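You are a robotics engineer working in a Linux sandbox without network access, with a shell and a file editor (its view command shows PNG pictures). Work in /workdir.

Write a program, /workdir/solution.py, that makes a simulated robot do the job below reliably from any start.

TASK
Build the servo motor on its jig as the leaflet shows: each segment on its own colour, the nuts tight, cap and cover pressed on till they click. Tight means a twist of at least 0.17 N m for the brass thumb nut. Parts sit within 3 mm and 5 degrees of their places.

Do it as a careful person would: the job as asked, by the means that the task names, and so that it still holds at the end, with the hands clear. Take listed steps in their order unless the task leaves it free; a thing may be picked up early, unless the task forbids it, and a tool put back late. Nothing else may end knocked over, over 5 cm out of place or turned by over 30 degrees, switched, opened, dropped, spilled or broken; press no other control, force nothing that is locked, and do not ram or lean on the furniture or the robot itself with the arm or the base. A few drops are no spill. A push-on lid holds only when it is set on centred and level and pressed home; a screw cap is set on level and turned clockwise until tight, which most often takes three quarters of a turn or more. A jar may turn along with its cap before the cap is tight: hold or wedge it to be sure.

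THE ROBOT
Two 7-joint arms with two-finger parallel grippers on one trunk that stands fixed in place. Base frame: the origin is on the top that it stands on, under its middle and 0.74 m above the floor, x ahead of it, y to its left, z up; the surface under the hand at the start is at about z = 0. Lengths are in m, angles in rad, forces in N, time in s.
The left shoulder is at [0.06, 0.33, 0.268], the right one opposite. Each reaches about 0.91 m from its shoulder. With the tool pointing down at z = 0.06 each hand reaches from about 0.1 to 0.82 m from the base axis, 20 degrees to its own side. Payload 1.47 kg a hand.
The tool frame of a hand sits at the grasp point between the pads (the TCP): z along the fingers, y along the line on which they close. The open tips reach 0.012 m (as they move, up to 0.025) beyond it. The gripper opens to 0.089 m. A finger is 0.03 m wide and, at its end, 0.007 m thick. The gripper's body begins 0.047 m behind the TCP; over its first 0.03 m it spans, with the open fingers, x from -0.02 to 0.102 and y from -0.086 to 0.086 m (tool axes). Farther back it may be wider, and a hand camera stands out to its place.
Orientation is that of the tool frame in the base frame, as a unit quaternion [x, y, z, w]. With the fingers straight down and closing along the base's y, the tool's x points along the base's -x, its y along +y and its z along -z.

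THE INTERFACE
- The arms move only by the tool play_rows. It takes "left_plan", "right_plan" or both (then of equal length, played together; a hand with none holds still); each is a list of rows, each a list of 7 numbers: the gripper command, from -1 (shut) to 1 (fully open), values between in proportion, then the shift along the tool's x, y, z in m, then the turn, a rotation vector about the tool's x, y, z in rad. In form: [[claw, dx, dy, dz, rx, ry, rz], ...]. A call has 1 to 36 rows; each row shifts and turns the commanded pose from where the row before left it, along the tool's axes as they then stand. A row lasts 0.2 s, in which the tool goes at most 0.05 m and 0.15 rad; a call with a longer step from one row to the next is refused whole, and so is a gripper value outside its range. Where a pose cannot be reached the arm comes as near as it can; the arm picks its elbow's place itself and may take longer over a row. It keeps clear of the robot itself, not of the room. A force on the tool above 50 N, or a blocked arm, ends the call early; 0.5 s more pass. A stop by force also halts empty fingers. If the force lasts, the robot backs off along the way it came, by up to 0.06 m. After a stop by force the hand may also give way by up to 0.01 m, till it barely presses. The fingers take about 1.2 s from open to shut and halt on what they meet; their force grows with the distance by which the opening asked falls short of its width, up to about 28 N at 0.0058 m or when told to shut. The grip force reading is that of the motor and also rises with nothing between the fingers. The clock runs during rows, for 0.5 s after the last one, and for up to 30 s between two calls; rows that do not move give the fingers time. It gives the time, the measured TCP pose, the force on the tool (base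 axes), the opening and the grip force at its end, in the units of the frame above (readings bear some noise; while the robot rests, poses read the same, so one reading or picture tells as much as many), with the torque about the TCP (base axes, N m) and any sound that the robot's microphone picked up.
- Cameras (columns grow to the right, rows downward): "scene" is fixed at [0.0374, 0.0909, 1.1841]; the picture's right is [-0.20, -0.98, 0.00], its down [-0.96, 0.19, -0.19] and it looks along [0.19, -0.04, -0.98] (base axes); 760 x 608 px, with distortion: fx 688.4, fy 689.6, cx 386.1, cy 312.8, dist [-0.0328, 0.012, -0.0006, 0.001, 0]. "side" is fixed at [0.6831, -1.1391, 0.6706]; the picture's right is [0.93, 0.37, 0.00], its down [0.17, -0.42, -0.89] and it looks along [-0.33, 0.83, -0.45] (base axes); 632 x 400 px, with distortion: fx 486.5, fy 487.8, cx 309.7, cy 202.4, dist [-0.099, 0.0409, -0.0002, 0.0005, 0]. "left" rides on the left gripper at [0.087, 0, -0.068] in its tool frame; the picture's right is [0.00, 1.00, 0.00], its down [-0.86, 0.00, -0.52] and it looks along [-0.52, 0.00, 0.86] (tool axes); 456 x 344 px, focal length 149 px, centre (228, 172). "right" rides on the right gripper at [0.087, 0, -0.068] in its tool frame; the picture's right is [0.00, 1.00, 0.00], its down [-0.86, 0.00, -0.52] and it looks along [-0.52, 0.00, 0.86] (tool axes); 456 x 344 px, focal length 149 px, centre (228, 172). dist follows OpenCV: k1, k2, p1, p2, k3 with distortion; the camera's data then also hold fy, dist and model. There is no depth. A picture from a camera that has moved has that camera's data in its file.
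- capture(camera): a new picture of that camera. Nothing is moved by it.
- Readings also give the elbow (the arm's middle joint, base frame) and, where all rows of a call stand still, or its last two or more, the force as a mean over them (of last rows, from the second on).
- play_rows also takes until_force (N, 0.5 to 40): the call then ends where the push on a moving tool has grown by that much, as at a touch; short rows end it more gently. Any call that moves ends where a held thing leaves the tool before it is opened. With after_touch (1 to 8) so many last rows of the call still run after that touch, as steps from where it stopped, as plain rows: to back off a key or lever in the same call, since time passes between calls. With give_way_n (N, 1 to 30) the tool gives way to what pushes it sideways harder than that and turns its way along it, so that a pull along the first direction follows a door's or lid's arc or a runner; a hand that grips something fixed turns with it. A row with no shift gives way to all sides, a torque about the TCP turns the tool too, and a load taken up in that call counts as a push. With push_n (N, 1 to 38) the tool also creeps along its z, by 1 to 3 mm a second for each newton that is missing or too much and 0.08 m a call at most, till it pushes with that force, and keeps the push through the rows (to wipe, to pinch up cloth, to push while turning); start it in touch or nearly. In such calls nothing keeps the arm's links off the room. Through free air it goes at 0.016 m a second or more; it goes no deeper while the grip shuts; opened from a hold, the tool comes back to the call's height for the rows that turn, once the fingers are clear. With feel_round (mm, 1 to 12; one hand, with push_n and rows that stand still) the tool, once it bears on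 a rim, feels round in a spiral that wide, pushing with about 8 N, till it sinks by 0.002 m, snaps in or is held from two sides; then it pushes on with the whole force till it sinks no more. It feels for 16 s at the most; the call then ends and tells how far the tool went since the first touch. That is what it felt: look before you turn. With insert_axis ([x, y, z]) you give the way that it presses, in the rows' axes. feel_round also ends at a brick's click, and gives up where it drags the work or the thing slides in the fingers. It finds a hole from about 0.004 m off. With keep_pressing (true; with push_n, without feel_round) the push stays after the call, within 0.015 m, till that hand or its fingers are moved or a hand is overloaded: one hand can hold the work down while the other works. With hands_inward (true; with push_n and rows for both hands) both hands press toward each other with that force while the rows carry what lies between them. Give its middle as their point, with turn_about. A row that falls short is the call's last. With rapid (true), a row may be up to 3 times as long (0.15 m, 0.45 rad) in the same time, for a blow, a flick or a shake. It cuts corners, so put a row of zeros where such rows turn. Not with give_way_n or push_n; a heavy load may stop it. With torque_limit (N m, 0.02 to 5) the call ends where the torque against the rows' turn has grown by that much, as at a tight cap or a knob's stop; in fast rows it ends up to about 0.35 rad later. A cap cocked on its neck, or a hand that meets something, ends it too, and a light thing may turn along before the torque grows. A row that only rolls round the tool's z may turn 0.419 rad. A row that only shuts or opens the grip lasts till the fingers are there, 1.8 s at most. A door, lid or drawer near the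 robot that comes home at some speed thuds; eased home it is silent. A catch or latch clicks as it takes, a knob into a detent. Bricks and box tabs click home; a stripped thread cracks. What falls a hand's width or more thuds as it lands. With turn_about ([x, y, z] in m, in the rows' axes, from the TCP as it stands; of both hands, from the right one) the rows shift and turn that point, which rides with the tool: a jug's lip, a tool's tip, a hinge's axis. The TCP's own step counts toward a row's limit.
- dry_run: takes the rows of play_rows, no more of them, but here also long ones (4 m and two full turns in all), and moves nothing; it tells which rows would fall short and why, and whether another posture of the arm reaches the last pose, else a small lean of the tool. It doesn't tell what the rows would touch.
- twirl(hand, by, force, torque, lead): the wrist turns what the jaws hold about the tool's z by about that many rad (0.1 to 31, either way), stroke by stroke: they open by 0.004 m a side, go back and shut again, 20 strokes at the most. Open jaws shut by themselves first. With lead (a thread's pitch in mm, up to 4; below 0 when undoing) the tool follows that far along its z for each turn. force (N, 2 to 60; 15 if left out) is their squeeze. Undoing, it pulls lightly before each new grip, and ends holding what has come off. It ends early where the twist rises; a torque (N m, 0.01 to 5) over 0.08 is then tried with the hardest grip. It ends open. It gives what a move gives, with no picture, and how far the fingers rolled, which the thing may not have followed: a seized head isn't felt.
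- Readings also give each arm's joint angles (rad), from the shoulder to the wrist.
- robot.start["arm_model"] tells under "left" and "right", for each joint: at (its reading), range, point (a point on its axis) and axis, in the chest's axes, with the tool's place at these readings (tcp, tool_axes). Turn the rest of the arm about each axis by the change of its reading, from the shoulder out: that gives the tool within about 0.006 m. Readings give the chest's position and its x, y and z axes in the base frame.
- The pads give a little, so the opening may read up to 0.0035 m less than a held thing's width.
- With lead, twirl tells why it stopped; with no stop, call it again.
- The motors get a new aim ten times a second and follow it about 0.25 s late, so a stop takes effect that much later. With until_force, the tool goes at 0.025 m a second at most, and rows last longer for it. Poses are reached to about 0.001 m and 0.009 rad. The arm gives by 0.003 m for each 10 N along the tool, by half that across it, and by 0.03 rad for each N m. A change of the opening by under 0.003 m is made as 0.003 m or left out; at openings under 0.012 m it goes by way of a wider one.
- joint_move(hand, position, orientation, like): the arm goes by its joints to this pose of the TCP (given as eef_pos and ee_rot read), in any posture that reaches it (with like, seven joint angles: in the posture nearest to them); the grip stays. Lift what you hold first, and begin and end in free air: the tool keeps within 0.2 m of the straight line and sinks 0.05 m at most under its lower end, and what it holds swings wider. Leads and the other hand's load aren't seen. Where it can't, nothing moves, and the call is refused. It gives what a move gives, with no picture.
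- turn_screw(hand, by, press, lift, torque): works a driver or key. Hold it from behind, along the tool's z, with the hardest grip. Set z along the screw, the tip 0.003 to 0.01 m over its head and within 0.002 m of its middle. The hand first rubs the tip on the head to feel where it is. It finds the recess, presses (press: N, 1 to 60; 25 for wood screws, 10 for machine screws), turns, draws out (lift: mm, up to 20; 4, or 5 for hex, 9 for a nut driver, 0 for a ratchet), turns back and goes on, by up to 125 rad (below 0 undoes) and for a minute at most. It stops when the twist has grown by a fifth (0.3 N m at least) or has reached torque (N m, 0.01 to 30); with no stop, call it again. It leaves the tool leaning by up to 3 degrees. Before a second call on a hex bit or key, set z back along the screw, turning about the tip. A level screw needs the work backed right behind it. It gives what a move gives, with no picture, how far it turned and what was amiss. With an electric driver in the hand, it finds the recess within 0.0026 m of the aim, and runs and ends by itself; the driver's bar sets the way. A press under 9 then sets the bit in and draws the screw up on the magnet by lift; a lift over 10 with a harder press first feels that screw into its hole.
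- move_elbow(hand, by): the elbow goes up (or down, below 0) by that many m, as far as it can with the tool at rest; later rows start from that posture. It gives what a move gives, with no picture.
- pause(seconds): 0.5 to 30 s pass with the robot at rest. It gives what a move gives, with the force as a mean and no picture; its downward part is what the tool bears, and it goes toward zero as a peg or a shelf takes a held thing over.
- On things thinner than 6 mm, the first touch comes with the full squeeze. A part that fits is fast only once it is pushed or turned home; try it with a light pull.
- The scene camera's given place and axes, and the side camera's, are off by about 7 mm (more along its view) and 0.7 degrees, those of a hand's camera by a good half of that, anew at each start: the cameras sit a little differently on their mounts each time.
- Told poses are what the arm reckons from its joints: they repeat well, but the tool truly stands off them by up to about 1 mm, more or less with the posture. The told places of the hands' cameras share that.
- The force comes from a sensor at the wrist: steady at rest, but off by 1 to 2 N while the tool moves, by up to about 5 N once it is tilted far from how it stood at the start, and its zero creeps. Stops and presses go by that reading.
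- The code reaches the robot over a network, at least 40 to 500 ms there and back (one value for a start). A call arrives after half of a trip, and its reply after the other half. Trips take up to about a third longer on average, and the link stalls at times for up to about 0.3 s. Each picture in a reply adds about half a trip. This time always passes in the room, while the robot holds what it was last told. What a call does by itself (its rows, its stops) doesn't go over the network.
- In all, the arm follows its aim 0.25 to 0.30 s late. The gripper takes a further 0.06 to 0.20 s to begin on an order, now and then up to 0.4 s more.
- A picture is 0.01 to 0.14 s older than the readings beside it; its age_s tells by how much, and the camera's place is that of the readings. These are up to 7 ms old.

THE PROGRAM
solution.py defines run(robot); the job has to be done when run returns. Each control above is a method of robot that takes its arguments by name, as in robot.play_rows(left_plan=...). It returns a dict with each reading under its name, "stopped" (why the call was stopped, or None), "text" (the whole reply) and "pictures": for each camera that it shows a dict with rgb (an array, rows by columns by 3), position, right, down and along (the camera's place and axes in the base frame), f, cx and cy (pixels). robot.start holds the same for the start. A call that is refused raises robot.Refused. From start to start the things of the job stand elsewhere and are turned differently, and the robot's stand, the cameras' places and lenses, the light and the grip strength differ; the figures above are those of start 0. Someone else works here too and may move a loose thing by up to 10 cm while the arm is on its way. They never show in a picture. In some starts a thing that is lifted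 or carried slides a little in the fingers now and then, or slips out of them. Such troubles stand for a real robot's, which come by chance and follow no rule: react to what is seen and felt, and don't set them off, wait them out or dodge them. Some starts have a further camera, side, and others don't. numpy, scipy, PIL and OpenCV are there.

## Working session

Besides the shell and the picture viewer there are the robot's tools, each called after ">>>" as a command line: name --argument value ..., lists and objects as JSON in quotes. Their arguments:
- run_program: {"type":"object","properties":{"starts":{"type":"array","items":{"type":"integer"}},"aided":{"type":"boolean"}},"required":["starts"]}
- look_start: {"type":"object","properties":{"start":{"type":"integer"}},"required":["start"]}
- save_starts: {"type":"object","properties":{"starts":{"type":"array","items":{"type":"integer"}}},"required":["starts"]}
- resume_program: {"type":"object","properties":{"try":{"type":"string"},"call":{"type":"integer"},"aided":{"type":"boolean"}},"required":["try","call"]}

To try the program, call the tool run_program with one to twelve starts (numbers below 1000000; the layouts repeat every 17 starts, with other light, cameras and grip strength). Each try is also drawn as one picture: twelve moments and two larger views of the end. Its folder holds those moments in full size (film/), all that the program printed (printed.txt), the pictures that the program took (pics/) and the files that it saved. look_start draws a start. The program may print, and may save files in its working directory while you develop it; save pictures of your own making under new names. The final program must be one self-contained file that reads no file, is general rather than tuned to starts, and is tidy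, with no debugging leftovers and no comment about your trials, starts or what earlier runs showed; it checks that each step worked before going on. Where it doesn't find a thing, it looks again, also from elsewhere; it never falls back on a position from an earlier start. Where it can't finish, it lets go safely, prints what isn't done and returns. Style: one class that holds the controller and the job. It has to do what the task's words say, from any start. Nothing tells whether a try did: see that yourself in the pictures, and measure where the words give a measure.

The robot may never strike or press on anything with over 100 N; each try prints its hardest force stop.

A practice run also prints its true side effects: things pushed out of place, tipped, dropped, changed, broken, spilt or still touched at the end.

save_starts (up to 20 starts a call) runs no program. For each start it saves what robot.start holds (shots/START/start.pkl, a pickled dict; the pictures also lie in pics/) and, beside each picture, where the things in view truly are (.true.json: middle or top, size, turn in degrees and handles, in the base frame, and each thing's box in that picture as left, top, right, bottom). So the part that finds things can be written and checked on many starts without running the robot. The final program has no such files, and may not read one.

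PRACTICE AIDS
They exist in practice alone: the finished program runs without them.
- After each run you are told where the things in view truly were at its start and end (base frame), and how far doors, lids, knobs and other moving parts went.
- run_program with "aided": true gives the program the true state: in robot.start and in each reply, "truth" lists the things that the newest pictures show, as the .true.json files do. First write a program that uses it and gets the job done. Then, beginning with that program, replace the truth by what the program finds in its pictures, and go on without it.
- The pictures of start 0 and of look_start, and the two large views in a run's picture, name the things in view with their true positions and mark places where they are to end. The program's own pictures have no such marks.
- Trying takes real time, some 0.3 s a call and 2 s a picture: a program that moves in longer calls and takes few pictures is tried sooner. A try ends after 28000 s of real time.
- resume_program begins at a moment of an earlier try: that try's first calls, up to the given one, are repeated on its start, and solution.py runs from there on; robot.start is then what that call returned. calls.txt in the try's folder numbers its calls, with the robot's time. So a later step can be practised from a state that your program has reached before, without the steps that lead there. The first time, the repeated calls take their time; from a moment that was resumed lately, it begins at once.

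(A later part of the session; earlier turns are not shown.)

```bash
cd /workdir && for s in 8993 8995 8997 8999 9001 9003; do echo == $s; grep -E '^##|force' runs/065_start$s/log.txt | grep -v until_force | sed -n '/STEP ring/,$p' | cut -c1-130 | head -70; done; ls runs/065_start8993 runs/065_start8993/pics | head -30
```

```text
== 8993
## ==== STEP ring call 270
## inspect ring left shift [ 2.7 -0.4] err [-0.8  0.1]  0
## take ring left cost 0.0 gripcost 0.0 seat [339.5   0.4 119.9]
## grasp ring inhand err [0.8 0.3 0. ] tilt 0
## TEST DROP
## SLIP ring after 14s foot 131 d_jig 47
## the ring slipped out of the fingers
## ==== STEP ring call 288
## lean ring [335.7  47.    0. ] 0 0
## stock 5 [('ring', '', [428.0, 149.0], 0, np.float64(0.75), '')] 1
## fallen ring call 328 inverted [430.  151.6   0. ] foot 0  true None
## take ring left cost 3.1 gripcost 0.0 seat [351. 213. 165.]
## fallen ring call 346 inverted [352.  212.4   0. ] foot 0  true (array([353., 212.,   5.]), 180, -42.0)
## take ring left cost 0.3 gripcost 4.8 seat [352.  212.4  75. ]
## tip ring left 0.3 [-0.457, 0.335, 0.302, 2.532, 0.92, 1.025, -2.782]
## fallen ring call 367 lying [343.  214.5 434.9] foot 0  true (array([344., 215.,  40.]), 90, -15.0)
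## take ring left cost 0.7 gripcost 4.8 seat [343.  214.5 434.9]
## tip ring left 0.7 [-0.19, 0.234, 0.023, 2.569, 0.958, 1.124, -2.796]
## fallen ring call 387 upright [341.4 211.5   0. ] foot 0  true (array([343., 211.,   5.]), 0, -1.0)
## take ring left cost 0.1 gripcost 0.0 seat [339.5   0.4 179.9]
## TEST DROP
## SLIP ring after 12s foot 131 d_jig 24
## -> [ 57.2 144.8   5. ] tilt 180
## the ring slipped out of the fingers
## ==== STEP ring call 399
## lean ring [349.9  22.1   0. ] 0 0
## stock 5 [('ring', '', [404.0, 167.0], 0, np.float64(0.7), '')] 1
## fallen ring call 439 inverted [406.2 166.8   0. ] foot 0  true (array([407., 167.,   5.]), 180, -74.0)
## take ring left cost 3.0 gripcost 0.0 seat [351. 213. 165.]
## fallen ring call 457 inverted [351.3 212.7   0. ] foot 0  true None
## take ring left cost 0.3 gripcost 4.8 seat [351.3 212.7  75. ]
## tip ring left 0.3 [-0.492, 0.34, 0.332, 2.536, 0.915, 1.016, -2.784]
## fallen ring call 478 lying [348.4 211.7 435.4] foot 0  true (array([350., 212.,  40.]), 90, -15.0)
## take ring left cost 0.9 gripcost 4.8 seat [348.4 211.7 435.4]
## tip ring left 0.9 [-0.262, 0.248, 0.099, 2.557, 0.96, 1.108, -2.78]
## fallen ring call 498 upright [346.5 210.8   0. ] foot 0  true (array([348., 211.,   5.]), 0, 27.0)
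## take ring left cost 0.1 gripcost 0.0 seat [339.5   0.4  59.9]
## TEST DROP
## SLIP ring after 13s foot 131 d_jig 71
## -> [ 53.8 198.    5. ] tilt 180
## the ring slipped out of the fingers
## ==== STEP ring call 512
## lean ring [336.1  70.8   0. ] 0 0
## stock 5 [('ring', '', [388.0, 270.0], 0, np.float64(0.81), '')] 1
## fallen ring call 551 inverted [388.4 269.4   0. ] foot 0  true (array([390., 269.,   5.]), 180, 25.0)
## take ring left cost 0.4 gripcost 4.8 seat [388.4 269.4  90. ]
## tip ring left 0.4 [-0.656, 0.354, 0.319, 2.513, 0.99, 0.997, -2.77]
## fallen ring call 572 lying [386.2 274.9 113.3] foot 0  true (array([390., 315.,   5.]), 180, 23.0)
## take ring left cost 2.9 gripcost 0.0 seat [393. 276.  90.]
## the fingers did not close on the ring
## ==== STEP ring call 580
## lean ring [390.  315.5   5.6] 2 1.0
## fallen ring call 595 lying [384.3 278.  410. ] foot 0  true (array([390., 315.,   5.]), 180, 23.0)
## drag ring left -20.0
##   from [384.3 278. ] to [332.3 248. ]
## the ring is not to be felt where it was seen
## ==== STEP ring call 599
## lean ring [382.4 402.8   6.6] 3 1.0
## stock 5 [('ring', '', [379.0, 404.0], 0, np.float64(0.75), '')] 1
## fallen ring call 626 inverted [380.3 403.3   0. ] foot 0  true None
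## take ring left cost 2.2 gripcost 4.8 seat [380.3 403.3  60. ]
## tip ring left 2.2 [-0.731, 0.607, 0.215, 2.025, 0.323, 1.395, -2.798]
## fallen ring call 647 lying [378.1 406.2  60.5] foot 0  true (array([378., 406.,  40.]), 92, -27.0)
## take ring left cost 2.2 gripcost 4.8 seat [378.1 406.2  60.5]
## tip ring left 2.2 [-0.684, 0.552, 0.152, 2.032, 0.356, 1.447, -2.82]
## fallen ring call 668 upright [376.6 405.1   0. ] foot 0  true (array([378., 405.,   5.]), 0, -92.0)
## take ring left cost 0.2 gripcost 0.0 seat [339.5   0.4 239.9]
## over ring inhand err [1.  0.6 0.1] tilt 0
## done ring [ 0.5 -0.4] dz 0 tilt 0
## ==== STEP rotor call 685
== 8995
## ==== STEP ring call 312
## inspect ring left shift [0.6 0.3] err [ 1.1 -0.2]  0
## take ring left cost 0.0 gripcost 0.0 seat [ 340.4 -100.2  119.9]
## grasp ring inhand err [-1.1  0.2 -0. ] tilt 0
## TEST DROP
## SLIP ring after 16s foot 131 d_jig 9
## -> [-113.2    1.7   23. ] tilt 28
## the ring slipped out of the fingers
## ==== STEP ring call 332
## lean ring [223.  -89.5  18.4] 28 0.98
## take ring left cost 2.0 gripcost 1.8 seat [0. 0. 0.]
## fallen ring call 388 upright [206.7 105.5   0. ] foot 0  true (array([207., 105.,   5.]), 0, 91.0)
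## take ring right cost 0.1 gripcost 0.0 seat [340.3 -99.8 240. ]
## TEST DROP
## SLIP ring after 12s foot 131 d_jig 26
## -> [ -9.4  -7.1 100. ] tilt 31
## the ring slipped out of the fingers
## ==== STEP ring call 400
## lean ring [327.9 -81.7 100.5] 25 0.93
## take ring left cost 1.6 gripcost 1.6 seat [0. 0. 0.]
## fallen ring call 456 upright [414.  129.7   0. ] foot 0  true (array([414., 129.,   5.]), 0, 117.0)
## take ring right cost 0.1 gripcost 0.0 seat [340.3 -99.8 180. ]
## TEST DROP
## SLIP ring after 12s foot 131 d_jig 68
## -> [20.1 48.1 12. ] tilt 169
## the ring slipped out of the fingers
## ==== STEP ring call 468
## lean ring [386.3   9.7  17.3] 9 0.95
## stock 5 [('ring', '', [386.0, 14.0], 0, np.float64(0.66), '')] 1
## fallen ring call 512 inverted [386.5  10.7   0. ] foot 0  true (array([386.,  11.,  12.]), 169, -137.0)
## take ring right cost 6.3 gripcost 1.5 seat [309. 150. 240.]
## fallen ring call 534 inverted [310.  148.9   0. ] foot 0  true (array([310., 150.,   5.]), 180, -122.0)
## take ring left cost 0.3 gripcost 4.8 seat [310.  148.9  60. ]
## tip ring left 0.3 [-0.237, 0.333, 0.314, 2.541, 0.901, 1.025, -2.791]
## fallen ring call 555 lying [312.5 149.3 420.1] foot 0  true (array([313., 149.,  40.]), 92, 167.0)
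## take ring left cost 0.3 gripcost 4.8 seat [312.5 149.3 420.1]
## tip ring left 0.3 [-0.019, 0.255, 0.093, 2.543, 0.934, 1.121, -2.784]
## fallen ring call 575 upright [311.9 148.6   0. ] foot 0  true (array([311., 149.,   5.]), 0, 65.0)
## take ring left cost 0.1 gripcost 0.0 seat [ 340.4 -100.2  179.9]
## over ring inhand err [-0.7  0.1  0.2] tilt 0
## done ring [-0.4 -0.8] dz 0 tilt 0
## ==== STEP rotor call 592
## inspect rotor right shift [-0.1 -2.4] err [0.4 0.1]  0
## take rotor right cost 0.0 gripcost 0.0 seat [340.3 -99.8 225. ]
## grasp rotor inhand err [-0.3 -0.5 -0.5] tilt 0
## over rotor inhand err [-0.7  0.6 -0.5] tilt 1
## done rotor [-0.3 -0.2] dz 0 tilt 0
## ==== STEP housing call 617
## inspect housing right shift [-0.7  0.4] err [ 0.1 -0.6]  0
## take housing right cost 0.0 gripcost 0.0 seat [340.3 -99.8 210. ]
## grasp housing inhand err [0.6 1.3 0.1] tilt 0
## TEST DROP
## SLIP housing after 15s foot 182 d_jig 50
## -> [-1054.8   367.4  -694. ] tilt 90
## the housing slipped out of the fingers
## ==== STEP housing call 633
## lean housing [ 334.7 -110.7    0. ] 0 0
## stock 5 [('housing', '', [335.0, -111.0], 182, np.float64(0.71), 'LOST')] 1
## stock 21 [('housing', '', [655.0, -534.0], 0, np.float64(0.07), '')] 3
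## fallen housing call 719 lying [ 648.8 -540.1   30.8] foot 0  true (array([-7641.,  3708.,  -694.]), 90, -27.0)
## take housing right cost 15.7 gripcost 0.0 seat [ 267. -648.  225.]
## the fingers did not close on the housing
## ==== STEP housing call 730
## lean housing [ 638.4 -587.2  144.7] 43 0.25
## fallen housing call 747 lying [ 648.8 -540.1   30.8] foot 0 LOST true (array([-7641.,  3708.,  -694.]), 90, -27.0)
## the housing is no longer where it was seen
## ==== STEP housing call 747
## lean housing [ 641.6 -590.8  152.4] 44 0.21
## stock 5 [('housing', 'L', [649.0, -540.0], 0, np.float64(0.07), 'LOST')] 1
## stock 21 [('housing', 'L', [586.0, -571.0], 0, np.float64(0.13), '')] 2
== 8997
## ==== STEP ring call 649
## inspect ring left shift [-3.  -2.3] err [0.  0.7]  0
## take ring left cost 2.0 gripcost 1.8 seat [ 417.4 -218.4  345. ]
## grasp ring inhand err [ 0.6  0.7 -0.2] tilt 0
## TEST DROP
## SLIP ring after 19s foot 131 d_jig 75
## the ring slipped out of the fingers
## ==== STEP ring call 669
## lean ring [359.9 -93.2  10.4] 5 0.97
## stock 5 [('ring', '', [356.0, -92.0], 0, np.float64(0.77), '')] 2
## fallen ring call 714 inverted [358. -92.   0.] foot 0  true None
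## take ring right cost 3.1 gripcost 0.0 seat [288. -39. 225.]
## fallen ring call 732 inverted [288.7 -39.3   0. ] foot 0  true None
## take ring right cost 0.3 gripcost 4.8 seat [288.7 -39.3 150. ]
## tip ring right 0.3 [1.59, 0.417, -0.218, 2.384, -0.986, 1.04, 2.723]
## fallen ring call 753 lying [280.7 -30.9 120.5] foot 0  true None
## take ring right cost 4.0 gripcost 4.8 seat [280.7 -30.9 120.5]
## the fingers did not close on the ring
## ==== STEP ring call 762
## lean ring [250.2 -11.9   7.7] 2 1.0
## fallen ring call 777 lying [280.3 -27.2 501.5] foot 0  true None
## drag ring right -20.0
##   from [280.3 -27.2] to [332.2   2.8]
## the ring is not to be felt where it was seen
## ==== STEP ring call 781
## lean ring [250.  -12.    8.4] 3 1.0
## stock 5 [('ring', '', [247.0, -14.0], 0, np.float64(0.75), '')] 1
## fallen ring call 808 inverted [249.3 -13.2   0. ] foot 0  true None
## fallen ring call 815 inverted [249.2 -12.3   0. ] foot 0  true None
## take ring left cost 2.0 gripcost 4.8 seat [249.2 -12.3  45. ]
## tip ring left 2.0 [0.154, 0.44, 0.468, 2.416, 1.052, 0.894, -2.676]
## fallen ring call 836 lying [246.8  -9.9  45.2] foot 0  true (array([246., -10.,  40.]), 90, -44.0)
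## take ring left cost 1.2 gripcost 4.8 seat [246.8  -9.9  45.2]
## tip ring left 1.2 [0.414, 0.333, 0.199, 2.433, 1.124, 1.019, -2.683]
## fallen ring call 860 upright [246.  -10.7   0. ] foot 0  true (array([246., -10.,   5.]), 0, -116.0)
## take ring right cost 0.0 gripcost 0.0 seat [ 416.7 -218.9  224.7]
## TEST DROP
## SLIP ring after 14s foot 131 d_jig 48
## the ring slipped out of the fingers
## ==== STEP ring call 874
## lean ring [ 308.6 -104.7    7.9] 1 0.96
## stock 5 [('ring', '', [306.0, -106.0], 0, np.float64(0.74), '')] 1
## fallen ring call 915 inverted [ 306.9 -105.4    0. ] foot 0  true None
## take ring right cost 3.0 gripcost 0.0 seat [288. -39. 225.]
## fallen ring call 933 inverted [290.9 -41.3   0. ] foot 0  true (array([291., -41.,   5.]), 180, -132.0)
## take ring right cost 0.3 gripcost 4.8 seat [290.9 -41.3 150. ]
## tip ring right 0.3 [1.583, 0.412, -0.216, 2.389, -0.993, 1.038, 2.73]
## fallen ring call 954 lying [281.3 -38.2 117.7] foot 0  true (array([249., -19.,   5.]), 180, -131.0)
## take ring right cost 3.6 gripcost 4.8 seat [281.3 -38.2 117.7]
## the fingers did not close on the ring
## ==== STEP ring call 963
## lean ring [249.5 -18.    7.6] 2 1.0
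## fallen ring call 979 lying [277.2 -32.6 150.6] foot 0  true (array([249., -19.,   5.]), 180, -131.0)
## drag ring right -20.0
##   from [277.2 -32.6] to [329.2  -2.6]
## the ring is not to be felt where it was seen
## ==== STEP ring call 983
## lean ring [249.6 -18.2   8.1] 3 1.0
## stock 5 [('ring', '', [247.0, -19.0], 0, np.float64(0.74), '')] 1
## fallen ring call 1013 inverted [249.  -19.1   0. ] foot 0  true (array([249., -19.,   5.]), 180, -131.0)
## fallen ring call 1020 inverted [249.  -18.1   0. ] foot 0  true (array([249., -19.,   5.]), 180, -131.0)
## take ring left cost 2.4 gripcost 4.8 seat [249.  -18.1  30. ]
## tip ring left 2.4 [0.218, 0.532, 0.435, 2.244, 0.775, 1.021, -2.597]
## fallen ring call 1041 lying [250.5 -14.9 389.8] foot 0  true (array([251., -17.,  40.]), 90, -60.0)
## take ring left cost 4.8 gripcost 3.1 seat [250.5 -14.9 389.8]
## tip ring left 4.8 [0.892, 0.239, -0.096, 2.379, 0.826, 0.897, 0.663]
## fallen ring call 1066 upright [251.6 -17.2   0. ] foot 0  true (array([252., -17.,   5.]), 0, 11.0)
## take ring right cost 0.1 gripcost 0.0 seat [ 416.7 -218.9  164.7]
## TEST DROP
## SLIP ring after 14s foot 131 d_jig 68
== 8999
## ==== STEP ring call 247
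## inspect ring left shift [-2.   1.4] err [-0.5  0.9]  0
## take ring left cost 0.0 gripcost 0.0 seat [339.3 -49.5 480.2]
## grasp ring inhand err [ 0.5 -0.4 -0. ] tilt 0
## TEST DROP
## SLIP ring after 14s foot 131 d_jig 47
## -> [  8.2 107.2   5. ] tilt 180
## the ring slipped out of the fingers
## ==== STEP ring call 266
## lean ring [345.3 105.8   6.6] 3 0.97
## stock 5 [('ring', '', [342.0, 106.0], 0, np.float64(0.78), '')] 1
## fallen ring call 309 inverted [344.1 105.7   0. ] foot 0  true (array([344., 105.,   5.]), 180, -69.0)
## take ring right cost 3.2 gripcost 0.0 seat [351. 171. 240.]
## fallen ring call 330 inverted [350.8 171.4   0. ] foot 0  true (array([351., 171.,   5.]), 180, -69.0)
## take ring left cost 0.3 gripcost 4.8 seat [350.8 171.4  60. ]
## tip ring left 0.3 [-0.349, 0.419, 0.351, 2.409, 0.778, 1.063, -2.731]
## fallen ring call 351 lying [347.7 172.  420.4] foot 0  true (array([351., 171.,  40.]), 90, -30.0)
## take ring left cost 0.3 gripcost 4.8 seat [347.7 172.  420.4]
## tip ring left 0.3 [-0.028, 0.321, 0.026, 2.426, 0.869, 1.18, -2.766]
## fallen ring call 371 upright [348.9 171.1   0. ] foot 0  true (array([349., 171.,   5.]), 0, 4.0)
## take ring left cost 0.1 gripcost 0.0 seat [339.3 -49.5 540.2]
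## TEST DROP
## SLIP ring after 12s foot 130 d_jig 26
## -> [-28.1  18.8  50. ] tilt 64
## the ring slipped out of the fingers
## ==== STEP ring call 385
## lean ring [308.8  -4.3  50.2] 63 0.97
## take ring right cost 6.4 gripcost 6.2 seat [0. 0. 0.]
## fallen ring call 434 upright [225.2 129.5   0. ] foot 0  true (array([225., 129.,   5.]), 0, 132.0)
## take ring right cost 0.1 gripcost 0.0 seat [340.4 -49.5 600. ]
## TEST DROP
## SLIP ring after 11s foot 131 d_jig 88
## -> [50. 56.  5.] tilt 0
## the ring slipped out of the fingers
## ==== STEP ring call 446
## lean ring [385.7  93.9   7.5] 2 1.0
## stock 5 [('ring', '', [384.0, 94.0], 0, np.float64(0.77), '')] 1
## fallen ring call 495 upright [386.6  94.4   0. ] foot 0  true (array([386.,  94.,   5.]), 0, 72.0)
## take ring right cost 0.1 gripcost 0.0 seat [340.4 -49.5 540. ]
## over ring inhand err [-0.1  0.4  0.5] tilt 0
## done ring [-0.4 -0.5] dz 0 tilt 0
## ==== STEP rotor call 512
## inspect rotor right shift [-0.9  0.4] err [0.6 0.4]  0
## take rotor right cost 0.6 gripcost 0.0 seat [340.4 -49.5 585. ]
## grasp rotor inhand err [-0.  -0.1 -0.5] tilt 0
## over rotor inhand err [-0.6  0.5  0.5] tilt 0
## done rotor [-0.4 -0.5] dz 0 tilt 0
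## ==== STEP housing call 536
## inspect housing right shift [-0.3  0.3] err [ 0.6 -0. ]  0
## take housing right cost 0.0 gripcost 0.0 seat [340.4 -49.5 570. ]
## grasp housing inhand err [0.4 1.  0.2] tilt 0
## TEST DROP
## SLIP housing after 12s foot 182 d_jig 56
## -> [-31.1  19.8 110. ] tilt 25
## the housing slipped out of the fingers
## ==== STEP housing call 552
## lean housing [329.9 -82.1 108.6] 23 0.99
## take housing right cost 1.4 gripcost 1.4 seat [0. 0. 0.]
## fallen housing call 587 upright [372.3 173.8   0. ] foot 0  true (array([372., 173.,  34.]), 0, 98.0)
## take housing right cost 0.0 gripcost 0.0 seat [340.4 -49.5 570. ]
## TEST DROP
## SLIP housing after 12s foot 182 d_jig 60
## -> [ 6.5 -9.8 79. ] tilt 57
## the housing slipped out of the fingers
## ==== STEP housing call 599
## lean housing [406.6 -59.7  77.5] 55 1.0
## take housing left cost 4.7 gripcost 4.3 seat [0. 0. 0.]
## the fingers met something on their way to the housing
## ==== STEP housing call 622
## lean housing [407.4 -55.1  76.9] 55 0.99
== 9001
## ==== STEP ring call 250
## inspect ring left shift [ 2.2 -1.6] err [ 0.2 -1.6]  0
## take ring left cost 0.0 gripcost 0.0 seat [338.9  49.6 480.3]
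## grasp ring inhand err [-0.3 -1.9  0. ] tilt 0
## TEST DROP
## SLIP ring after 16s foot 131 d_jig 69
## -> [242.2 180.8   6. ] tilt 178
## the ring slipped out of the fingers
## ==== STEP ring call 268
## lean ring [335.6 118.4   0. ] 0 0
## stock 5 [('ring', 'L', [526.0, 282.0], 0, np.float64(0.54), '')] 1
## fallen ring call 312 lying [526.5 281.5 123.2] foot 0 LOST true (array([578., 299.,   6.]), 178, -150.0)
## the ring is no longer where it was seen
## ==== STEP ring call 312
## lean ring [577.8 299.1   8.2] 10 0.9
## stock 5 [('ring', '', [577.0, 301.0], 0, np.float64(0.66), '')] 1
## fallen ring call 345 inverted [577.9 297.5   0. ] foot 0  true (array([578., 299.,   6.]), 178, -150.0)
## take ring left cost 10.2 gripcost 1.8 seat [435. 360. 195.]
350 t=630 play_ l [578.8 304.6  29.1] y=-90 w=17.6 F=[-1.0, -0.1, 4.4]   [470] row 1: the force on the tool passed its limit at 50
## the fingers did not close on the ring
## ==== STEP ring call 353
## lean ring [610.6 305.1   7.8] 3 1.0
## fallen ring call 372 inverted [577.9 297.5   0. ] foot 0 LOST true None
## the ring is no longer where it was seen
## ==== STEP ring call 372
## lean ring [610.5 305.2   8.2] 3 1.0
## stock 5 [('ring', '', [608.0, 307.0], 0, np.float64(0.77), '')] 1
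## fallen ring call 409 inverted [610.  305.3   0. ] foot 0  true None
## take ring left cost 7.3 gripcost 1.8 seat [435. 360. 195.]
## fallen ring call 428 inverted [434.9 360.1   0. ] foot 0  true (array([435., 361.,   5.]), 180, 159.0)
## take ring left cost 0.4 gripcost 4.8 seat [434.9 360.1  90. ]
## tip ring left 0.4 [-0.866, 0.518, 0.356, 2.238, 0.719, 1.098, -2.648]
## fallen ring call 449 lying [436.4 359.1  90.3] foot 0  true (array([436., 361.,  40.]), 90, -180.0)
## take ring left cost 1.5 gripcost 4.8 seat [436.4 359.1  90.3]
## tip ring left 1.5 [-0.75, 0.447, 0.239, 2.243, 0.775, 1.168, -2.655]
## fallen ring call 469 upright [438.6 357.7   0. ] foot 0  true (array([439., 358.,   5.]), 0, -157.0)
## take ring left cost 0.1 gripcost 0.0 seat [338.9  49.6 540.3]
## TEST DROP
## SLIP ring after 12s foot 132 d_jig 67
## -> [ 83.6 127.9   5. ] tilt 0
## the ring slipped out of the fingers
## ==== STEP ring call 481
## lean ring [350.  116.1   0. ] 0 0
## stock 5 [('ring', '', [430.0, 245.0], 0, np.float64(0.72), '')] 1
## fallen ring call 525 upright [432.8 243.1   0. ] foot 0  true (array([434., 244.,   5.]), 0, 129.0)
## take ring left cost 1.1 gripcost 0.0 seat [338.9  49.6 420.3]
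## TEST DROP
## SLIP ring after 18s foot 131 d_jig 46
## -> [72.3 84.2 40. ] tilt 90
## the ring slipped out of the fingers
## ==== STEP ring call 539
## lean ring [352.7  93.9   0. ] 0 0
## stock 5 [('ring', 'L', [426.0, 178.0], 0, np.float64(0.82), '')] 1
## fallen ring call 580 lying [421.8 178.4 243. ] foot 0  true (array([425., 178.,  40.]), 90, 153.0)
## take ring left cost 3.1 gripcost 0.0 seat [372. 297. 270.]
## fallen ring call 598 lying [372. 297. 270.] foot 0 LOST true (array([365., 253.,   5.]), 180, 167.0)
## the ring is no longer where it was seen
## ==== STEP ring call 598
## lean ring [365.2 252.3   4. ] 4 1.0
## stock 5 [('ring', '', [363.0, 252.0], 0, np.float64(0.78), '')] 1
## fallen ring call 627 inverted [364.2 252.6   0. ] foot 0  true (array([365., 253.,   5.]), 180, 167.0)
## take ring left cost 1.0 gripcost 4.8 seat [364.2 252.6  60. ]
## tip ring left 1.0 [-0.492, 0.457, 0.283, 2.318, 0.599, 1.175, -2.754]
## fallen ring call 648 lying [364.  251.8 420.6] foot 0  true (array([364., 253.,  40.]), 90, 150.0)
## take ring left cost 1.9 gripcost 4.8 seat [364.  251.8 420.6]
## tip ring left 1.9 [-0.382, 0.38, 0.171, 2.332, 0.642, 1.241, -2.763]
## fallen ring call 668 upright [362.6 253.4   0. ] foot 0  true (array([363., 254.,   5.]), 0, 134.0)
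## take ring left cost 0.2 gripcost 0.0 seat [338.9  49.6 600.3]
## over ring inhand err [1.7 0.3 0.6] tilt 0
## done ring [1.1 0.4] dz 0 tilt 0
== 9003
## ==== STEP ring call 293
## inspect ring left shift [-0.2 -1.6] err [-0.2 -0.6]  0
## take ring left cost 0.0 gripcost 0.0 seat [ 289.4 -149.7  480.4]
## grasp ring inhand err [-0.3 -0.5 -0. ] tilt 0
## TEST DROP
## SLIP ring after 12s foot 130 d_jig 25
## -> [ -7.8  -4.2 100. ] tilt 32
## the ring slipped out of the fingers
## ==== STEP ring call 311
## lean ring [ 280.8 -129.5  101.1] 29 0.99
## take ring left cost 1.9 gripcost 1.9 seat [0. 0. 0.]
## fallen ring call 367 upright [289.1  64.9   0. ] foot 0  true (array([289.,  65.,   5.]), 0, 149.0)
## take ring right cost 0.0 gripcost 0.0 seat [ 290.4 -150.2  599.6]
## TEST DROP
## SLIP ring after 11s foot 131 d_jig 26
## -> [ -7.3  -4.4 100. ] tilt 32
## the ring slipped out of the fingers
## ==== STEP ring call 379
## lean ring [ 281.7 -129.3  101.5] 29 0.97
## take ring left cost 1.9 gripcost 1.9 seat [0. 0. 0.]
## fallen ring call 432 upright [287.9  65.2   0. ] foot 0  true (array([288.,  66.,   5.]), 0, 156.0)
## take ring right cost 0.1 gripcost 0.0 seat [ 290.4 -150.2  659.6]
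## TEST DROP
## SLIP ring after 12s foot 131 d_jig 48
## -> [ 60.1 119.7   5. ] tilt 0
## the ring slipped out of the fingers
## ==== STEP ring call 446
## lean ring [ 288. -103.    0.] 0 0
## stock 5 [('ring', '', [347.0, 17.0], 0, np.float64(0.75), '')] 1
## fallen ring call 485 upright [348.4  16.7   0. ] foot 0  true (array([348.,  17.,   5.]), 0, 129.0)
## take ring right cost 0.2 gripcost 0.0 seat [ 290.4 -150.2  479.6]
## over ring inhand err [-0.3  0.3  0.3] tilt 0
## done ring [0.6 0.2] dz 0 tilt 0
## ==== STEP rotor call 502
## inspect rotor right shift [ 1.9 -0.4] err [-0.1 -0.9]  0
## take rotor right cost 0.0 gripcost 0.0 seat [ 290.4 -150.2  584.6]
## grasp rotor inhand err [ 0.1  0.3 -0.5] tilt 0
## over rotor inhand err [ 0.3 -0.3 -0. ] tilt 0
## done rotor [-0.4  0.2] dz 0 tilt 0
## ==== STEP housing call 524
## inspect housing right shift [-3.3  0.2] err [-0.6  0.2]  0
## take housing right cost 0.1 gripcost 0.0 seat [ 290.4 -150.2  569.6]
## grasp housing inhand err [0.9 1.  0. ] tilt 0
## TEST DROP
## SLIP housing after 16s foot 182 d_jig 87
## -> [ 325.7 -334.3   34. ] tilt 0
## the housing slipped out of the fingers
## ==== STEP housing call 542
## lean housing [ 270.7 -220.9    0. ] 0 0
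## stock 5 [('housing', '', [271.0, -221.0], 182, np.float64(0.6), 'LOST')] 1
## stock 21 [('housing', '', [638.0, -569.0], 0, np.float64(0.63), '')] 2
## fallen housing call 624 upright [ 636.1 -567.9    0. ] foot 0  true (array([ 637., -569.,   34.]), 0, 10.0)
## take housing right cost 6.3 gripcost 2.5 seat [ 519. -417.  105.]
## fallen housing call 644 upright [ 519.3 -424.4    0. ] foot 0  true (array([ 519., -424.,   34.]), 0, 153.0)
## take housing right cost 0.0 gripcost 0.0 seat [ 290.4 -150.2  569.6]
## TEST DROP
## SLIP housing after 13s foot 182 d_jig 68
## -> [-575.  -309.9 -587. ] tilt 123
## the housing slipped out of the fingers
## ==== STEP housing call 656
## lean housing [ 309.2 -167.5    0. ] 0 0
## stock 5 [('housing', '', [309.0, -167.0], 182, np.float64(0.63), 'LOST')] 1
## stock 21 [('housing', '', [595.0, -678.0], 0, np.float64(0.07), '')] 3
## fallen housing call 741 lying [ 587.  -692.2  172.4] foot 0  true (array([-883., 4867., -694.]), 90, -84.0)
## take housing right cost 15.6 gripcost 0.0 seat [ 330. -711.  225.]
## the fingers did not close on the housing
## ==== STEP housing call 752
## lean housing [ 629.3 -674.3  148.6] 48 0.17
## fallen housing call 768 lying [ 583.7 -696.5   89.2] foot 0  true (array([-883., 4867., -694.]), 90, -84.0)
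## drag housing right -7.8
runs/065_start8993:
0009_look.json
0009_look.png
0011_look.json
0011_look.png
0013_look.json
0013_look.png
0015_look.json
0015_look.png
0018_look.json
0018_look.png
0020_look.json
0020_look.png
0022_look.json
0022_look.png
0024_look.json
0024_look.png
0030_look.json
0030_look.png
0032_look.json
0032_look.png
0034_look.json
0034_look.png
0037_look.json
0037_look.png
0039_look.json
0039_look.png
0041_look.json
0041_look.png
0043_look.json
```

```bash
cd /workdir && cat src/c_hand.py | sed -n '1,260p'
```

```text
# ---------------------------------------------------------------- the hand and its grips

SIDES = {'left': 1, 'right': -1}
WIDE = 88.8 * MM
FINGER = (7, 8, 14, 20, 29, 46), (0, 10, 13, 30, 45, 60)
CAMERA = np.array([87, 0, -68]) * MM
WRIST_LENGTH, WRIST_OFFSET = 0.2468, 0.076
UPPER_ARM, FOREARM = (0.0525, 0.293), (0.0775, 0.3425)
UP = np.array([0, 0, 1.0])
MOST_ROWS = 36
POSTS = 3
CARRY_GAP = 14 * MM
TIGHT = 0.17
TOUCHED, LOOSENED = 'as was asked', 'left the tool'
SURVEY = ((0.3, 1.3), (0.5, 1.05), (0.3, 0.45), (0.55, 0.4), (0.55, -0.2), (0.3, -0.35), (0.55, -0.75), (0.28, -1.15))


def others(parts, part):
    return [other for other in parts if other is not part]


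def cheapest(ways):
    return min(filter(None, ways), key=lambda way: way.cost, default=None)


def turn(vector):
    return cv2.Rodrigues(np.asarray(vector, float))[0]


def turn_between(first, second):
    """The rotation vector, in the first frame's axes, that takes it to the second."""
    return Rotation.from_matrix(first.T @ second).as_rotvec()


def pointing_down(yaw, tilt=0):
    """Tool axes with the camera looking towards `yaw`; a tilt leans the hand's body away from the camera."""
    return turn(UP * yaw) @ np.diag([-1.0, 1, -1]) @ turn([0, tilt, 0])


def yaw_of(axes):
    return np.arctan2(-axes[0, 1], axes[1, 1])


def tip_depth(width):
    """How far the fingertips reach beyond the TCP at this opening."""
    return np.sqrt(0.055 ** 2 - (0.035465 - (WIDE - width) / 2) ** 2) - 0.030


def patch(x0, x1, half_y, z0, z1):
    """Points on a strip of the hand's underside (mm, tool axes) that slopes from z0 at x0 to z1 at x1."""
    along = np.linspace((x0, z0), (x1, z1), int(abs(x1 - x0) / 7) + 2)
    return np.array([(x, y, z) for x, z in along for y in np.linspace(-half_y, half_y, int(half_y / 3.5) + 2)]) * MM


BODY = np.vstack([patch(-22, 22, 50, -47, -47), patch(-32, -32, 50, -90, -90), patch(32, 32, 50, -90, -90),
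                  patch(73, 102, 15, -52, -52), patch(30, 73, 6, -105, -66), patch(-56, -30, 16, -79, -79),
                  circle(56, -150, 24)[:, :3], circle(110, -195, 24)[:, :3]])


def hand_points(width):
    """Points on the underside of the fingers and of the palm, camera, plug and wrist, in tool axes."""
    fingers = [(x * MM, side * (width / 2 + out * MM), tip_depth(width) - MM * np.interp(out, *FINGER))
               for out in np.arange(0, 47, 3.5) for x in range(-15, 16, 5) for side in (-1, 1) if out < 25 or abs(x) <= 10]
    return np.vstack([fingers, BODY])


def grip(width, tips, yaw=0, tilt=0, at=(0, 0), shift=0, cost=0):
    """A way to hold a part (mm): where the TCP is and how the tool stands, in the part's own frame."""
    axes = pointing_down(yaw, tilt)
    middle = np.r_[at + shift * heading(yaw), max(tips, 1.5 + 15 * abs(np.sin(tilt)))] * MM
    return Record(width=width * MM, axes=axes, position=middle - axes[:, 2] * tip_depth(width * MM),
                  cost=cost + 5 * abs(tilt) + 0.15 * abs(shift), then=None)


def grips_across(width, tips, yaws=(0,), tilts=(0, -0.2, 0.2, -0.35), shifts=(0, 5, -5, 10, -10), at=(0, 0), cost=0):
    return [grip(width, tips, yaw, tilt, at, shift, cost) for yaw in yaws for tilt in tilts for shift in shifts if not (tilt and shift)]


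def segment_grips(before, after, rod_side):
    """Grips on a segment that keep the inner finger off the neighbours that already stand beside its pocket."""
    yaws = (np.pi / 2, -np.pi / 2)
    if not (before and after):
        return [grip(18, 31, yaw, at=(0, 4.5 * (before - after))) for yaw in yaws]
    lean = 26 * DEG
    return [grip(14, 44.2 + 15 * np.sin(lean), yaw, -rod_side * np.sign(yaw) * lean, (-2, rod_side * (15 * np.cos(lean) - 5.5)), cost=-2)
            for yaw in yaws]


def bench_grips(part):
    """All the ways to hold a part that is only being moved about the bench."""
    kind, tilts, both_ways = part.kind, (0, -0.2, 0.2, -0.35, 0.35, -0.5, -0.64), np.array([-90, 90]) * DEG
    if part.model is not SHAPES[kind]:
        half, radius, _, top = part.model.blocks[0, 2:] / MM
        grips = []
        for cost, beside, at_ends in ((0, top / 2 - 8, top - 18), (2, top / 2 - 1, top - 8))[:1 + bool(part.foot)]:
            grips += grips_across(2 * radius, max(beside, 2), (0, np.pi), tilts, (0, 5, -5, 10, -10), cost=cost) * (kind != 'housing')
            grips += grips_across(2 * half, max(at_ends, 2), both_ways, tilts, (0, 6, -6), cost=cost) * (kind != 'rotor')
        return grips
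    if kind.endswith('segment'):
        return (grips_across(18, 31, both_ways, tilts, (0, 5, -5)) + grips_across(14, 44.5, both_ways, (0,), (0, 5, -5), (-2, 0))
                + [grip(40, 28, yaw, tilt, (3.5, 0), cost=4) for yaw in (0, np.pi) for tilt in tilts])
    if kind == 'cover':
        return grips_across(40, 4, (0, np.pi), tilts) + grips_across(34, 4, both_ways, tilts)
    if kind == 'housing':
        return grips_across(7, 50, (0,), tilts, (0,), (0, 43.3)) + grips_across(7, 50, (0,), tilts, (0,), (0, -43.3))
    if kind == 'shield':
        return grips_across(38.7, 17, ANY_YAW[:8], tilts[:4], (0,))
    if kind == 'rotor':
        return grips_across(12, 78, (0,), tilts, (0,))
    return grips_across(2 * part.model.radius / MM, 3, (0,), tilts[:5]) + [grip(2 * part.model.radius / MM, 3, 0, tilt, shift=6) for tilt in tilts[5:]]


def tipping_grips(part):
    """Slanting grips by which a part is tipped a quarter turn, x axis upward: off its side onto its foot, or off its head onto its side.

    Each also tells the shape that the part has then, and what the grip has become.
    """
    standing, lying = SHAPES[part.kind], SHAPES[part.kind].lying
    shapes = [(lying, lying.middle), (standing, 26.5 * MM if part.kind == 'rotor' else standing.top / 2)]
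    (_, middle), (model, middle_after) = shapes if part.model is lying else shapes[::-1]
    if part.kind == 'housing':
        holds = [grip(8.5, 36, 0, 55 * DEG, (20, side * 43.3)) for side in (-1, 1)]
    elif part.kind == 'rotor':
        holds = [grip(42, 15, 0, 49 * DEG, (-3, 0))]
    else:
        holds = [grip(2 * lying.blocks[0, 3] / MM, middle / MM - 6, yaw, tilt * DEG, (-10 if part.kind.endswith('segment') else -7, 0))
                 for yaw, tilt in ((0, 55), (np.pi, -35))[:1 + (part.model is lying)]]
    tip = turn([0, -np.pi / 2, 0])
    for hold in holds:
        position, axes = tip @ (hold.position - UP * middle) + UP * middle_after, tip @ hold.axes
        lowest = (position + hand_points(hold.width) @ axes.T)[:, 2].min()
        hold.model, hold.then = model, Record(width=hold.width, axes=axes, position=position + UP * max(0, 1.5 * MM - lowest))
    return holds


def leaning_grips(part, about):
    """Grips on a round part that leans with these axes about its middle; each also tells what it is once the part is upright."""
    grips = []
    for hold, yaw in itertools.product(bench_grips(part), ANY_YAW):
        frame, deeper = about @ turn(UP * yaw), hold.position + hold.axes[:, 2] * 4 * MM
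        grips.append(Record(width=hold.width, axes=frame @ hold.axes, position=frame @ (deeper - UP * part.model.top / 2),
                            cost=hold.cost + 20 * (1 + frame[2] @ hold.axes[:, 2]), then=Record(width=hold.width, axes=hold.axes, position=deeper)))
    return grips


def dragging_grips(part):
    """The ways to set the closed fingertips on top of a loose part."""
    *_, radius, top = part.model.blocks[0] / MM
    return [grip(0, top, yaw, tilt, aside * heading(yaw + np.pi / 2), shift, 0.1 * abs(aside))
            for yaw in ANY_YAW for aside in ((radius - 8, 8 - radius) if radius > 30 else (0, 6, -6)) for tilt, shift in ((0, 0), (0, 9), (0, -9), (-0.3, 0), (0.3, 0))]


def turns_of(model):
    """The turns after which a shape is the same."""
    return np.arange(0, 2 * np.pi - 0.01, model.period) if model.period else ANY_YAW


def hold_pose(hold, pose, foot=0):
    """The tool's position and axes for a grip on a part at this pose (x, y, yaw) with its foot at this height."""
    about = turn(UP * pose[2])
    return np.r_[pose[:2], foot] + about @ hold.position, about @ hold.axes


def blocks_at(model, pose, foot=0):
    """A thing's blocks where it stands, as rows of x, y, half sizes, corner radius, top and yaw."""
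    blocks = model.blocks
    return np.c_[pose[:2] + blocks[:, :2] @ turn(UP * pose[2])[:2, :2].T, blocks[:, 2:5], blocks[:, 5] + foot, np.full(len(blocks), pose[2])]


def gaps_beside(blocks, points):
    """The level distance from each point to each block."""
    (x, y, half_x, half_y, radius, _, yaw), points = blocks.T.astype('f4'), points.astype('f4')
    dx, dy = points[..., :1] - x, points[..., 1:2] - y
    along, across = abs(dx * np.cos(yaw) + dy * np.sin(yaw)) - half_x, abs(dy * np.cos(yaw) - dx * np.sin(yaw)) - half_y
    return np.hypot(np.maximum(along, 0), np.maximum(across, 0)) + np.minimum(np.maximum(along, across), 0) - radius


def tops_near(blocks, places, reach):
    """For each place the height of the tallest block within this level distance."""
    tops = np.zeros(places.shape[:-1])
    for block in blocks:
        tops = np.maximum(tops, (gaps_beside(block[None], places)[..., 0] < reach) * block[5])
    return tops


def cheapest_path(costs, start, goal):
    """The cells from start to goal through a grid of costs over x, y and yaw, the last of which goes round."""
    index, links = np.arange(costs.size).reshape(costs.shape), []
    for move in itertools.product((0, 1), (-1, 0, 1), (-1, 0, 1)):
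        if move > (0, 0, 0):
            inner = np.s_[move[0]:, max(move[1], 0):costs.shape[1] + min(move[1], 0)]
            ends = index[inner].ravel(), np.roll(index, move, (0, 1, 2))[inner].ravel()
            links.append((norm(move) * (costs.flat[ends[0]] + costs.flat[ends[1]]), *ends))
    weights, *ends = np.hstack(links)
    graph = csr_matrix((weights, np.array(ends, int)), (costs.size, costs.size))
    onward = dijkstra(graph, directed=False, indices=index[tuple(goal)], return_predecessors=True)[1]
    path = [index[tuple(start)]]
    while onward[path[-1]] >= 0:
        path.append(onward[path[-1]])
    return np.transpose(np.unravel_index(path, costs.shape))


def step(kind, grips, touches, foot, entry, at=(0, 0), yaws=ANY_YAW, release=None, clicks=False, probes=None):
    """One part's way onto the jig (mm, jig frame).

    Its foot may first meet the jig at `entry` and ends at `foot`; where the hand cannot take it that far, it is let go
    at `release`. `touches` are the ways to set the fingertips on its top once it is there. A large part that is caught
    is tried at its `probes` (shifts and turns); a small one feels its way in.
    """
    return Record(kind=kind, grips=grips, touches=touches, foot=foot * MM, entry=entry * MM, at=np.array(at) * MM, yaws=yaws,
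                  release=(release or foot) * MM, clicks=clicks, probes=probes, place=(kind, *at, foot))


def near_rods(*degrees):
    return (RODS[:, None] + np.array(degrees) * DEG).ravel()


NEAR = np.c_[circle(1.1, 0, 6)[[0, 3, 1, 4, 2, 5], 1::-1], np.zeros(6)]
PROBES = np.vstack([NEAR, np.c_[circle(2.1, 0, 10)[[0, 5, 1, 6, 9, 4, 2, 7, 8, 3], 1::-1], np.zeros(10)]])
TURNING_PROBES = np.vstack([[(0, 0, DEG), (0, 0, -DEG)], NEAR, NEAR + (0, 0, DEG), NEAR - (0, 0, DEG), PROBES[6:]])
ON_ROD_TIPS = 114.5 * MM
WIDE_TURNS = np.vstack([np.outer([2, -2, 4, -4, 6, -6, 8, -8], (0, 0, DEG)), TURNING_PROBES])
FIRST_BEARING = step('bearing', grips_across(32, 5, shifts=(0, 4, -4)), [grip(0, 10)], 28, 34, yaws=near_rods(165, 180, 195), release=30)
UP_TO_NUTS = [
    step('ring', grips_across(80, 2, shifts=(0,)), [grip(52, 10)], 75, 79, yaws=near_rods(0, 60), probes=PROBES),
    step('rotor', grips_across(12, 78, shifts=(0,)), [grip(0, 139)], 29, 85, probes=PROBES),
    step('housing', grips_across(7, 51, (0, np.pi), (0,), (0,), (0, 43.3)), [grip(0, 68, yaw, at=(0, 43.3)) for yaw in (np.pi / 2, -np.pi / 2)],
         28, 85, yaws=near_rods(-50, -30, -10), release=63, probes=PROBES),
    step('bearing', grips_across(32, 2), [grip(19, 10)], 92, 168, release=98),
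    step('shield', grips_across(38.7, 17, ANY_YAW[:8], shifts=(0,)), grips_across(28, 27, ANY_YAW[:8], (0,), (0,)), 92, 168,
         yaws=RODS, probes=TURNING_PROBES),
    *(step('nut', grips_across(24, 5.5, shifts=(0, 4, -4)), [grip(0, 14)], 106.5, 117, 54 * heading(rod),
           rod + np.array([0, 20, -20, 180, 200, 160]) * DEG, release=111.5) for rod in RODS),
]
AFTER_NUTS = [
    step('seal', grips_across(26, 4), [grip(16, 10)], 114, 168, release=120.5),
    step('spacer', grips_across(18, 3), [grip(12, 10)], 126, 168),
    step('pulley', grips_across(34.8, 8), [grip(19, 22)], 136, 168),
    step('cover', [grip(40, 5, tilt=-0.2), grip(40, 5, shift=-10)], [grip(0, 14, shift=-11)], 33.6, 40, (-67.3, 0), (0,), clicks=True),
    step('cap', grips_across(15.6, 5), [grip(0, 14)], 160, 168, clicks=True),
]
```

```bash
cd /workdir && grep -E '^##' runs/065_start8999/log.txt | sed -n '/STEP housing call 599/,$p' | cut -c1-130; sed -n '/STEP housing call 599/,/STEP housing call 622/p' runs/065_start8999/log.txt | cut -c1-160; ls runs/065_start8999/pics | tail -12; cat tools/rep.py | head -60
```

```text
## ==== STEP housing call 599
## lean housing [406.6 -59.7  77.5] 55 1.0
## take housing left cost 4.7 gripcost 4.3 seat [0. 0. 0.]
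## the fingers met something on their way to the housing
## ==== STEP housing call 622
## lean housing [407.4 -55.1  76.9] 55 0.99
## take housing left cost 4.6 gripcost 4.3 seat [0. 0. 0.]
## the fingers met something on their way to the housing
## ==== STEP housing call 649
## lean housing [407.4 -53.1  76.6] 55 1.0
## take housing left cost 4.5 gripcost 4.2 seat [0. 0. 0.]
## the fingers met something on their way to the housing
## ==== STEP housing call 676
## fallen housing call 683 upright [407.4 -53.1   0. ] foot 77 LOST true (array([409., -50.,  79.]), 57, 36.0)
## the housing is no longer where it was seen
## ==== STEP housing call 683
## stock 5 [('housing', 'L', [415.0, -39.0], 12, np.float64(0.28), '')] 2
## fallen housing call 701 upright [414.6 -47.    0. ] foot 12  true (array([409., -50.,  79.]), 57, 36.0)
## take housing right cost 3.4 gripcost 0.0 seat [393. 171. 225.]
## the fingers met something on their way to the housing
## ==== STEP housing call 705
## lean housing [407.4 -44.2  76.8] 55 1.0
## take housing left cost 4.5 gripcost 4.3 seat [0. 0. 0.]
## the fingers met something on their way to the housing
## ==== STEP housing call 728
## lean housing [407.2 -43.9  76.3] 55 1.0
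## take housing left cost 4.5 gripcost 4.2 seat [0. 0. 0.]
## the fingers met something on their way to the housing
## ==== STEP housing call 756
## fallen housing call 763 upright [407.2 -43.9   0. ] foot 76 LOST true (array([408., -44.,  79.]), 57, 60.0)
## the housing is no longer where it was seen
## ==== STEP housing call 763
## stock 5 [('housing', 'L', [424.0, -57.0], 0, np.float64(0.27), '')] 2
## fallen housing call 779 upright [416.5 -51.7   0. ] foot 0  true (array([408., -44.,  79.]), 57, 60.0)
## take housing right cost 3.2 gripcost 0.0 seat [393. 171. 225.]
## the fingers met something on their way to the housing
## ==== STEP housing call 785
## lean housing [407.1 -43.8  76.6] 55 1.0
## take housing left cost 4.5 gripcost 4.2 seat [0. 0. 0.]
## the fingers met something on their way to the housing
## ==== STEP housing call 599
600 t=999 play_ r [400.5 -50.5 300.5] y=-174 w=0.0 F=[0.7, -0.9, -0.3]   [775] 
601 t=1000 joint r [373.4 -29.2 299.7] y=-136 w=0.0 F=[0.6, -1.0, 0.1]  [0.8, -0.2, -0.0, 2.0, -0.0, 1.3, 0.0] [776] 
602 capture right
603 t=1002 joint r [365.2  -6.1 300.2] y=178 w=0.0 F=[0.7, -1.4, 0.1]  [0.8, -0.1, 0.0, 2.0, 0.0, 1.3, 0.8] [777] 
604 t=1004 play_ r [364.3  -5.9 199.9] y=178 w=0.0 F=[0.7, -0.9, 0.4]   [778] 
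605 capture right
606 t=1007 joint r [391.9  24.7 200.3] y=98 w=0.0 F=[0.2, -1.1, 0.0]  [0.7, 0.1, 0.1, 2.0, -0.0, 1.0, 2.3] [779] 
607 capture right
608 t=1011 joint r [396.4 -39.8 200.7] y=-90 w=0.0 F=[0.4, -0.8, 0.2]  [0.6, -0.1, 0.1, 2.2, 0.0, 1.0, -0.9] [782] 
609 capture right
610 t=1014 joint r [428.  -13.3 200.6] y=-10 w=0.0 F=[0.6, -1.0, 0.3]  [0.6, 0.1, 0.1, 2.0, -0.0, 1.0, -2.3] [784] 
611 t=1014 play_ r [427.8 -13.4 200.7] y=-10 w=0.0 F=[0.5, -1.0, 0.3]   [784] 
612 capture right
## lean housing [406.6 -59.7  77.5] 55 1.0
## take housing left cost 4.7 gripcost 4.3 seat [0. 0. 0.]
613 t=1018 play_ l [272.8 749.  360.5] y=-117 w=16.8 F=[-0.7, 0.0, 0.3]   [787] 
614 t=1020 play_ r [427.7 -13.8 359.6] y=-10 w=0.0 F=[0.8, -0.9, -0.1]   [788] 
615 t=1022 joint r [ 528.4 -423.2  360. ] y=-127 w=0.0 F=[0.5, -1.2, -0.1]  [0.1, 0.0, -0.3, 1.7, 0.0, 1.5, -1.1] [789] 
616 t=1024 joint r [ 273.1 -749.4  360.3] y=117 w=0.0 F=[0.7, -1.0, 0.0]  [-1.0, -0.0, -0.1, 1.7, -0.0, 1.5, 0.0] [790] 
617 t=1026 joint l [588.1 369.2 377.4] y=120 w=16.8 F=[-0.2, 0.4, 0.2]  [-0.1, 0.4, -0.0, 1.1, 0.0, 1.8, -1.1] [791] 
618 t=1028 joint l [413.2 -92.3 359.1] y=-3 w=16.8 F=[-0.4, 0.6, 0.7]  [0.7, 0.8, 0.3, 0.4, -0.0, 2.2, -2.2] [792] 
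619 t=1030 play_ l [ 430.  -109.5  195.9] y=-3 w=16.8 F=[-0.1, 0.4, 0.7]   [793] 
620 t=1036 play_ l [ 431.5 -110.3  141.4] y=-3 w=16.8 F=[0.0, -0.2, 0.9] {'until_force': 6}  [796] row 25: TOUCH
## the fingers met something on their way to the housing
621 t=1037 play_ l [ 430.5 -109.8  148.9] y=-3 w=16.8 F=[-0.2, 0.2, 0.4]   [798] 
622 t=1039 play_ l [ 430.2 -109.7  197.6] y=-3 w=16.8 F=[-0.4, 0.2, 0.3]   [798] 
## ==== STEP housing call 622
840_right.json
840_right.png
849_right.json
849_right.png
852_right.json
852_right.png
854_right.json
854_right.png
856_right.json
856_right.png
858_right.json
858_right.png
"""offline helpers on a dev run's saved pictures"""
import sys; sys.path[:0]=['/workdir','/workdir/tools']
from job import *
import job,glob,json,pickle,time,re
np.set_printoptions(precision=1,suppress=True,linewidth=200)
def meta(f): return json.load(open(f[:-3]+'json'))
def load(f,mount=None):
    j=meta(f); j['rgb']=cv2.imread(f)[:,:,::-1]; return make_view(j,np.array(j['mount']) if mount is None else mount[j['hand']])
def looks(d): return sorted(glob.glob(f'/workdir/runs/{d}/*look.png'))
def builder(d):
    """state after get_bearings, and the views it used"""
    fs=looks(d); n=int(d.split('start')[1])%17
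    b=ServoBuilder(Record(start=pickle.load(open(f'/workdir/shots/{n}/start.pkl','rb')),Refused=KeyError))
    for f in fs:
        j=meta(f)
        if j['jig']: b.jig[j['hand']]=np.array(j['jig']); b.mounts[j['hand']]=np.array(j['mount'])
    first=next(int(m[1]) for m in map(re.compile(r'## ==== STEP.* call (\d+)').match,open(f'/workdir/runs/{d}/log.txt')) if m)
    b.map_room(np.load(f'/workdir/runs/{d}/heights.npy').astype('f4'))
    return b,[load(f,b.mounts) for f in fs if int(f.split('/')[-1][:4])<=first]
def show(ps): return [(p.kind,'L'*(p.model is not SHAPES[p.kind]),(p.pose[:2]*1000).round().tolist(),round(p.foot*1000),round(p.score,2)) for p in ps]
def crop(f,xyz,r,size=160):
    v=load(f); px=project(v,np.array([xyz]))[0]; h=int(r*v.f/((np.array(xyz)-v.position)@v.axes[2]))+1
    im=cv2.copyMakeBorder(cv2.imread(f),300,300,300,300,0); x,y=(np.clip(px,-100,550)+300).astype(int)
    im=cv2.resize(im[y-h:y+h,x-h:x+h],(size,size),interpolation=cv2.INTER_CUBIC); cv2.putText(im,f.split('/')[-1][:4],(2,12),0,.4,(255,255,0),1); return im
def sheet(ims,cols,out='/workdir/v/a.png'):
    ims=ims+[0*ims[0]]*(-len(ims)%cols); cv2.imwrite(out,np.vstack([np.hstack(ims[i:i+cols]) for i in range(0,len(ims),cols)]))
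```

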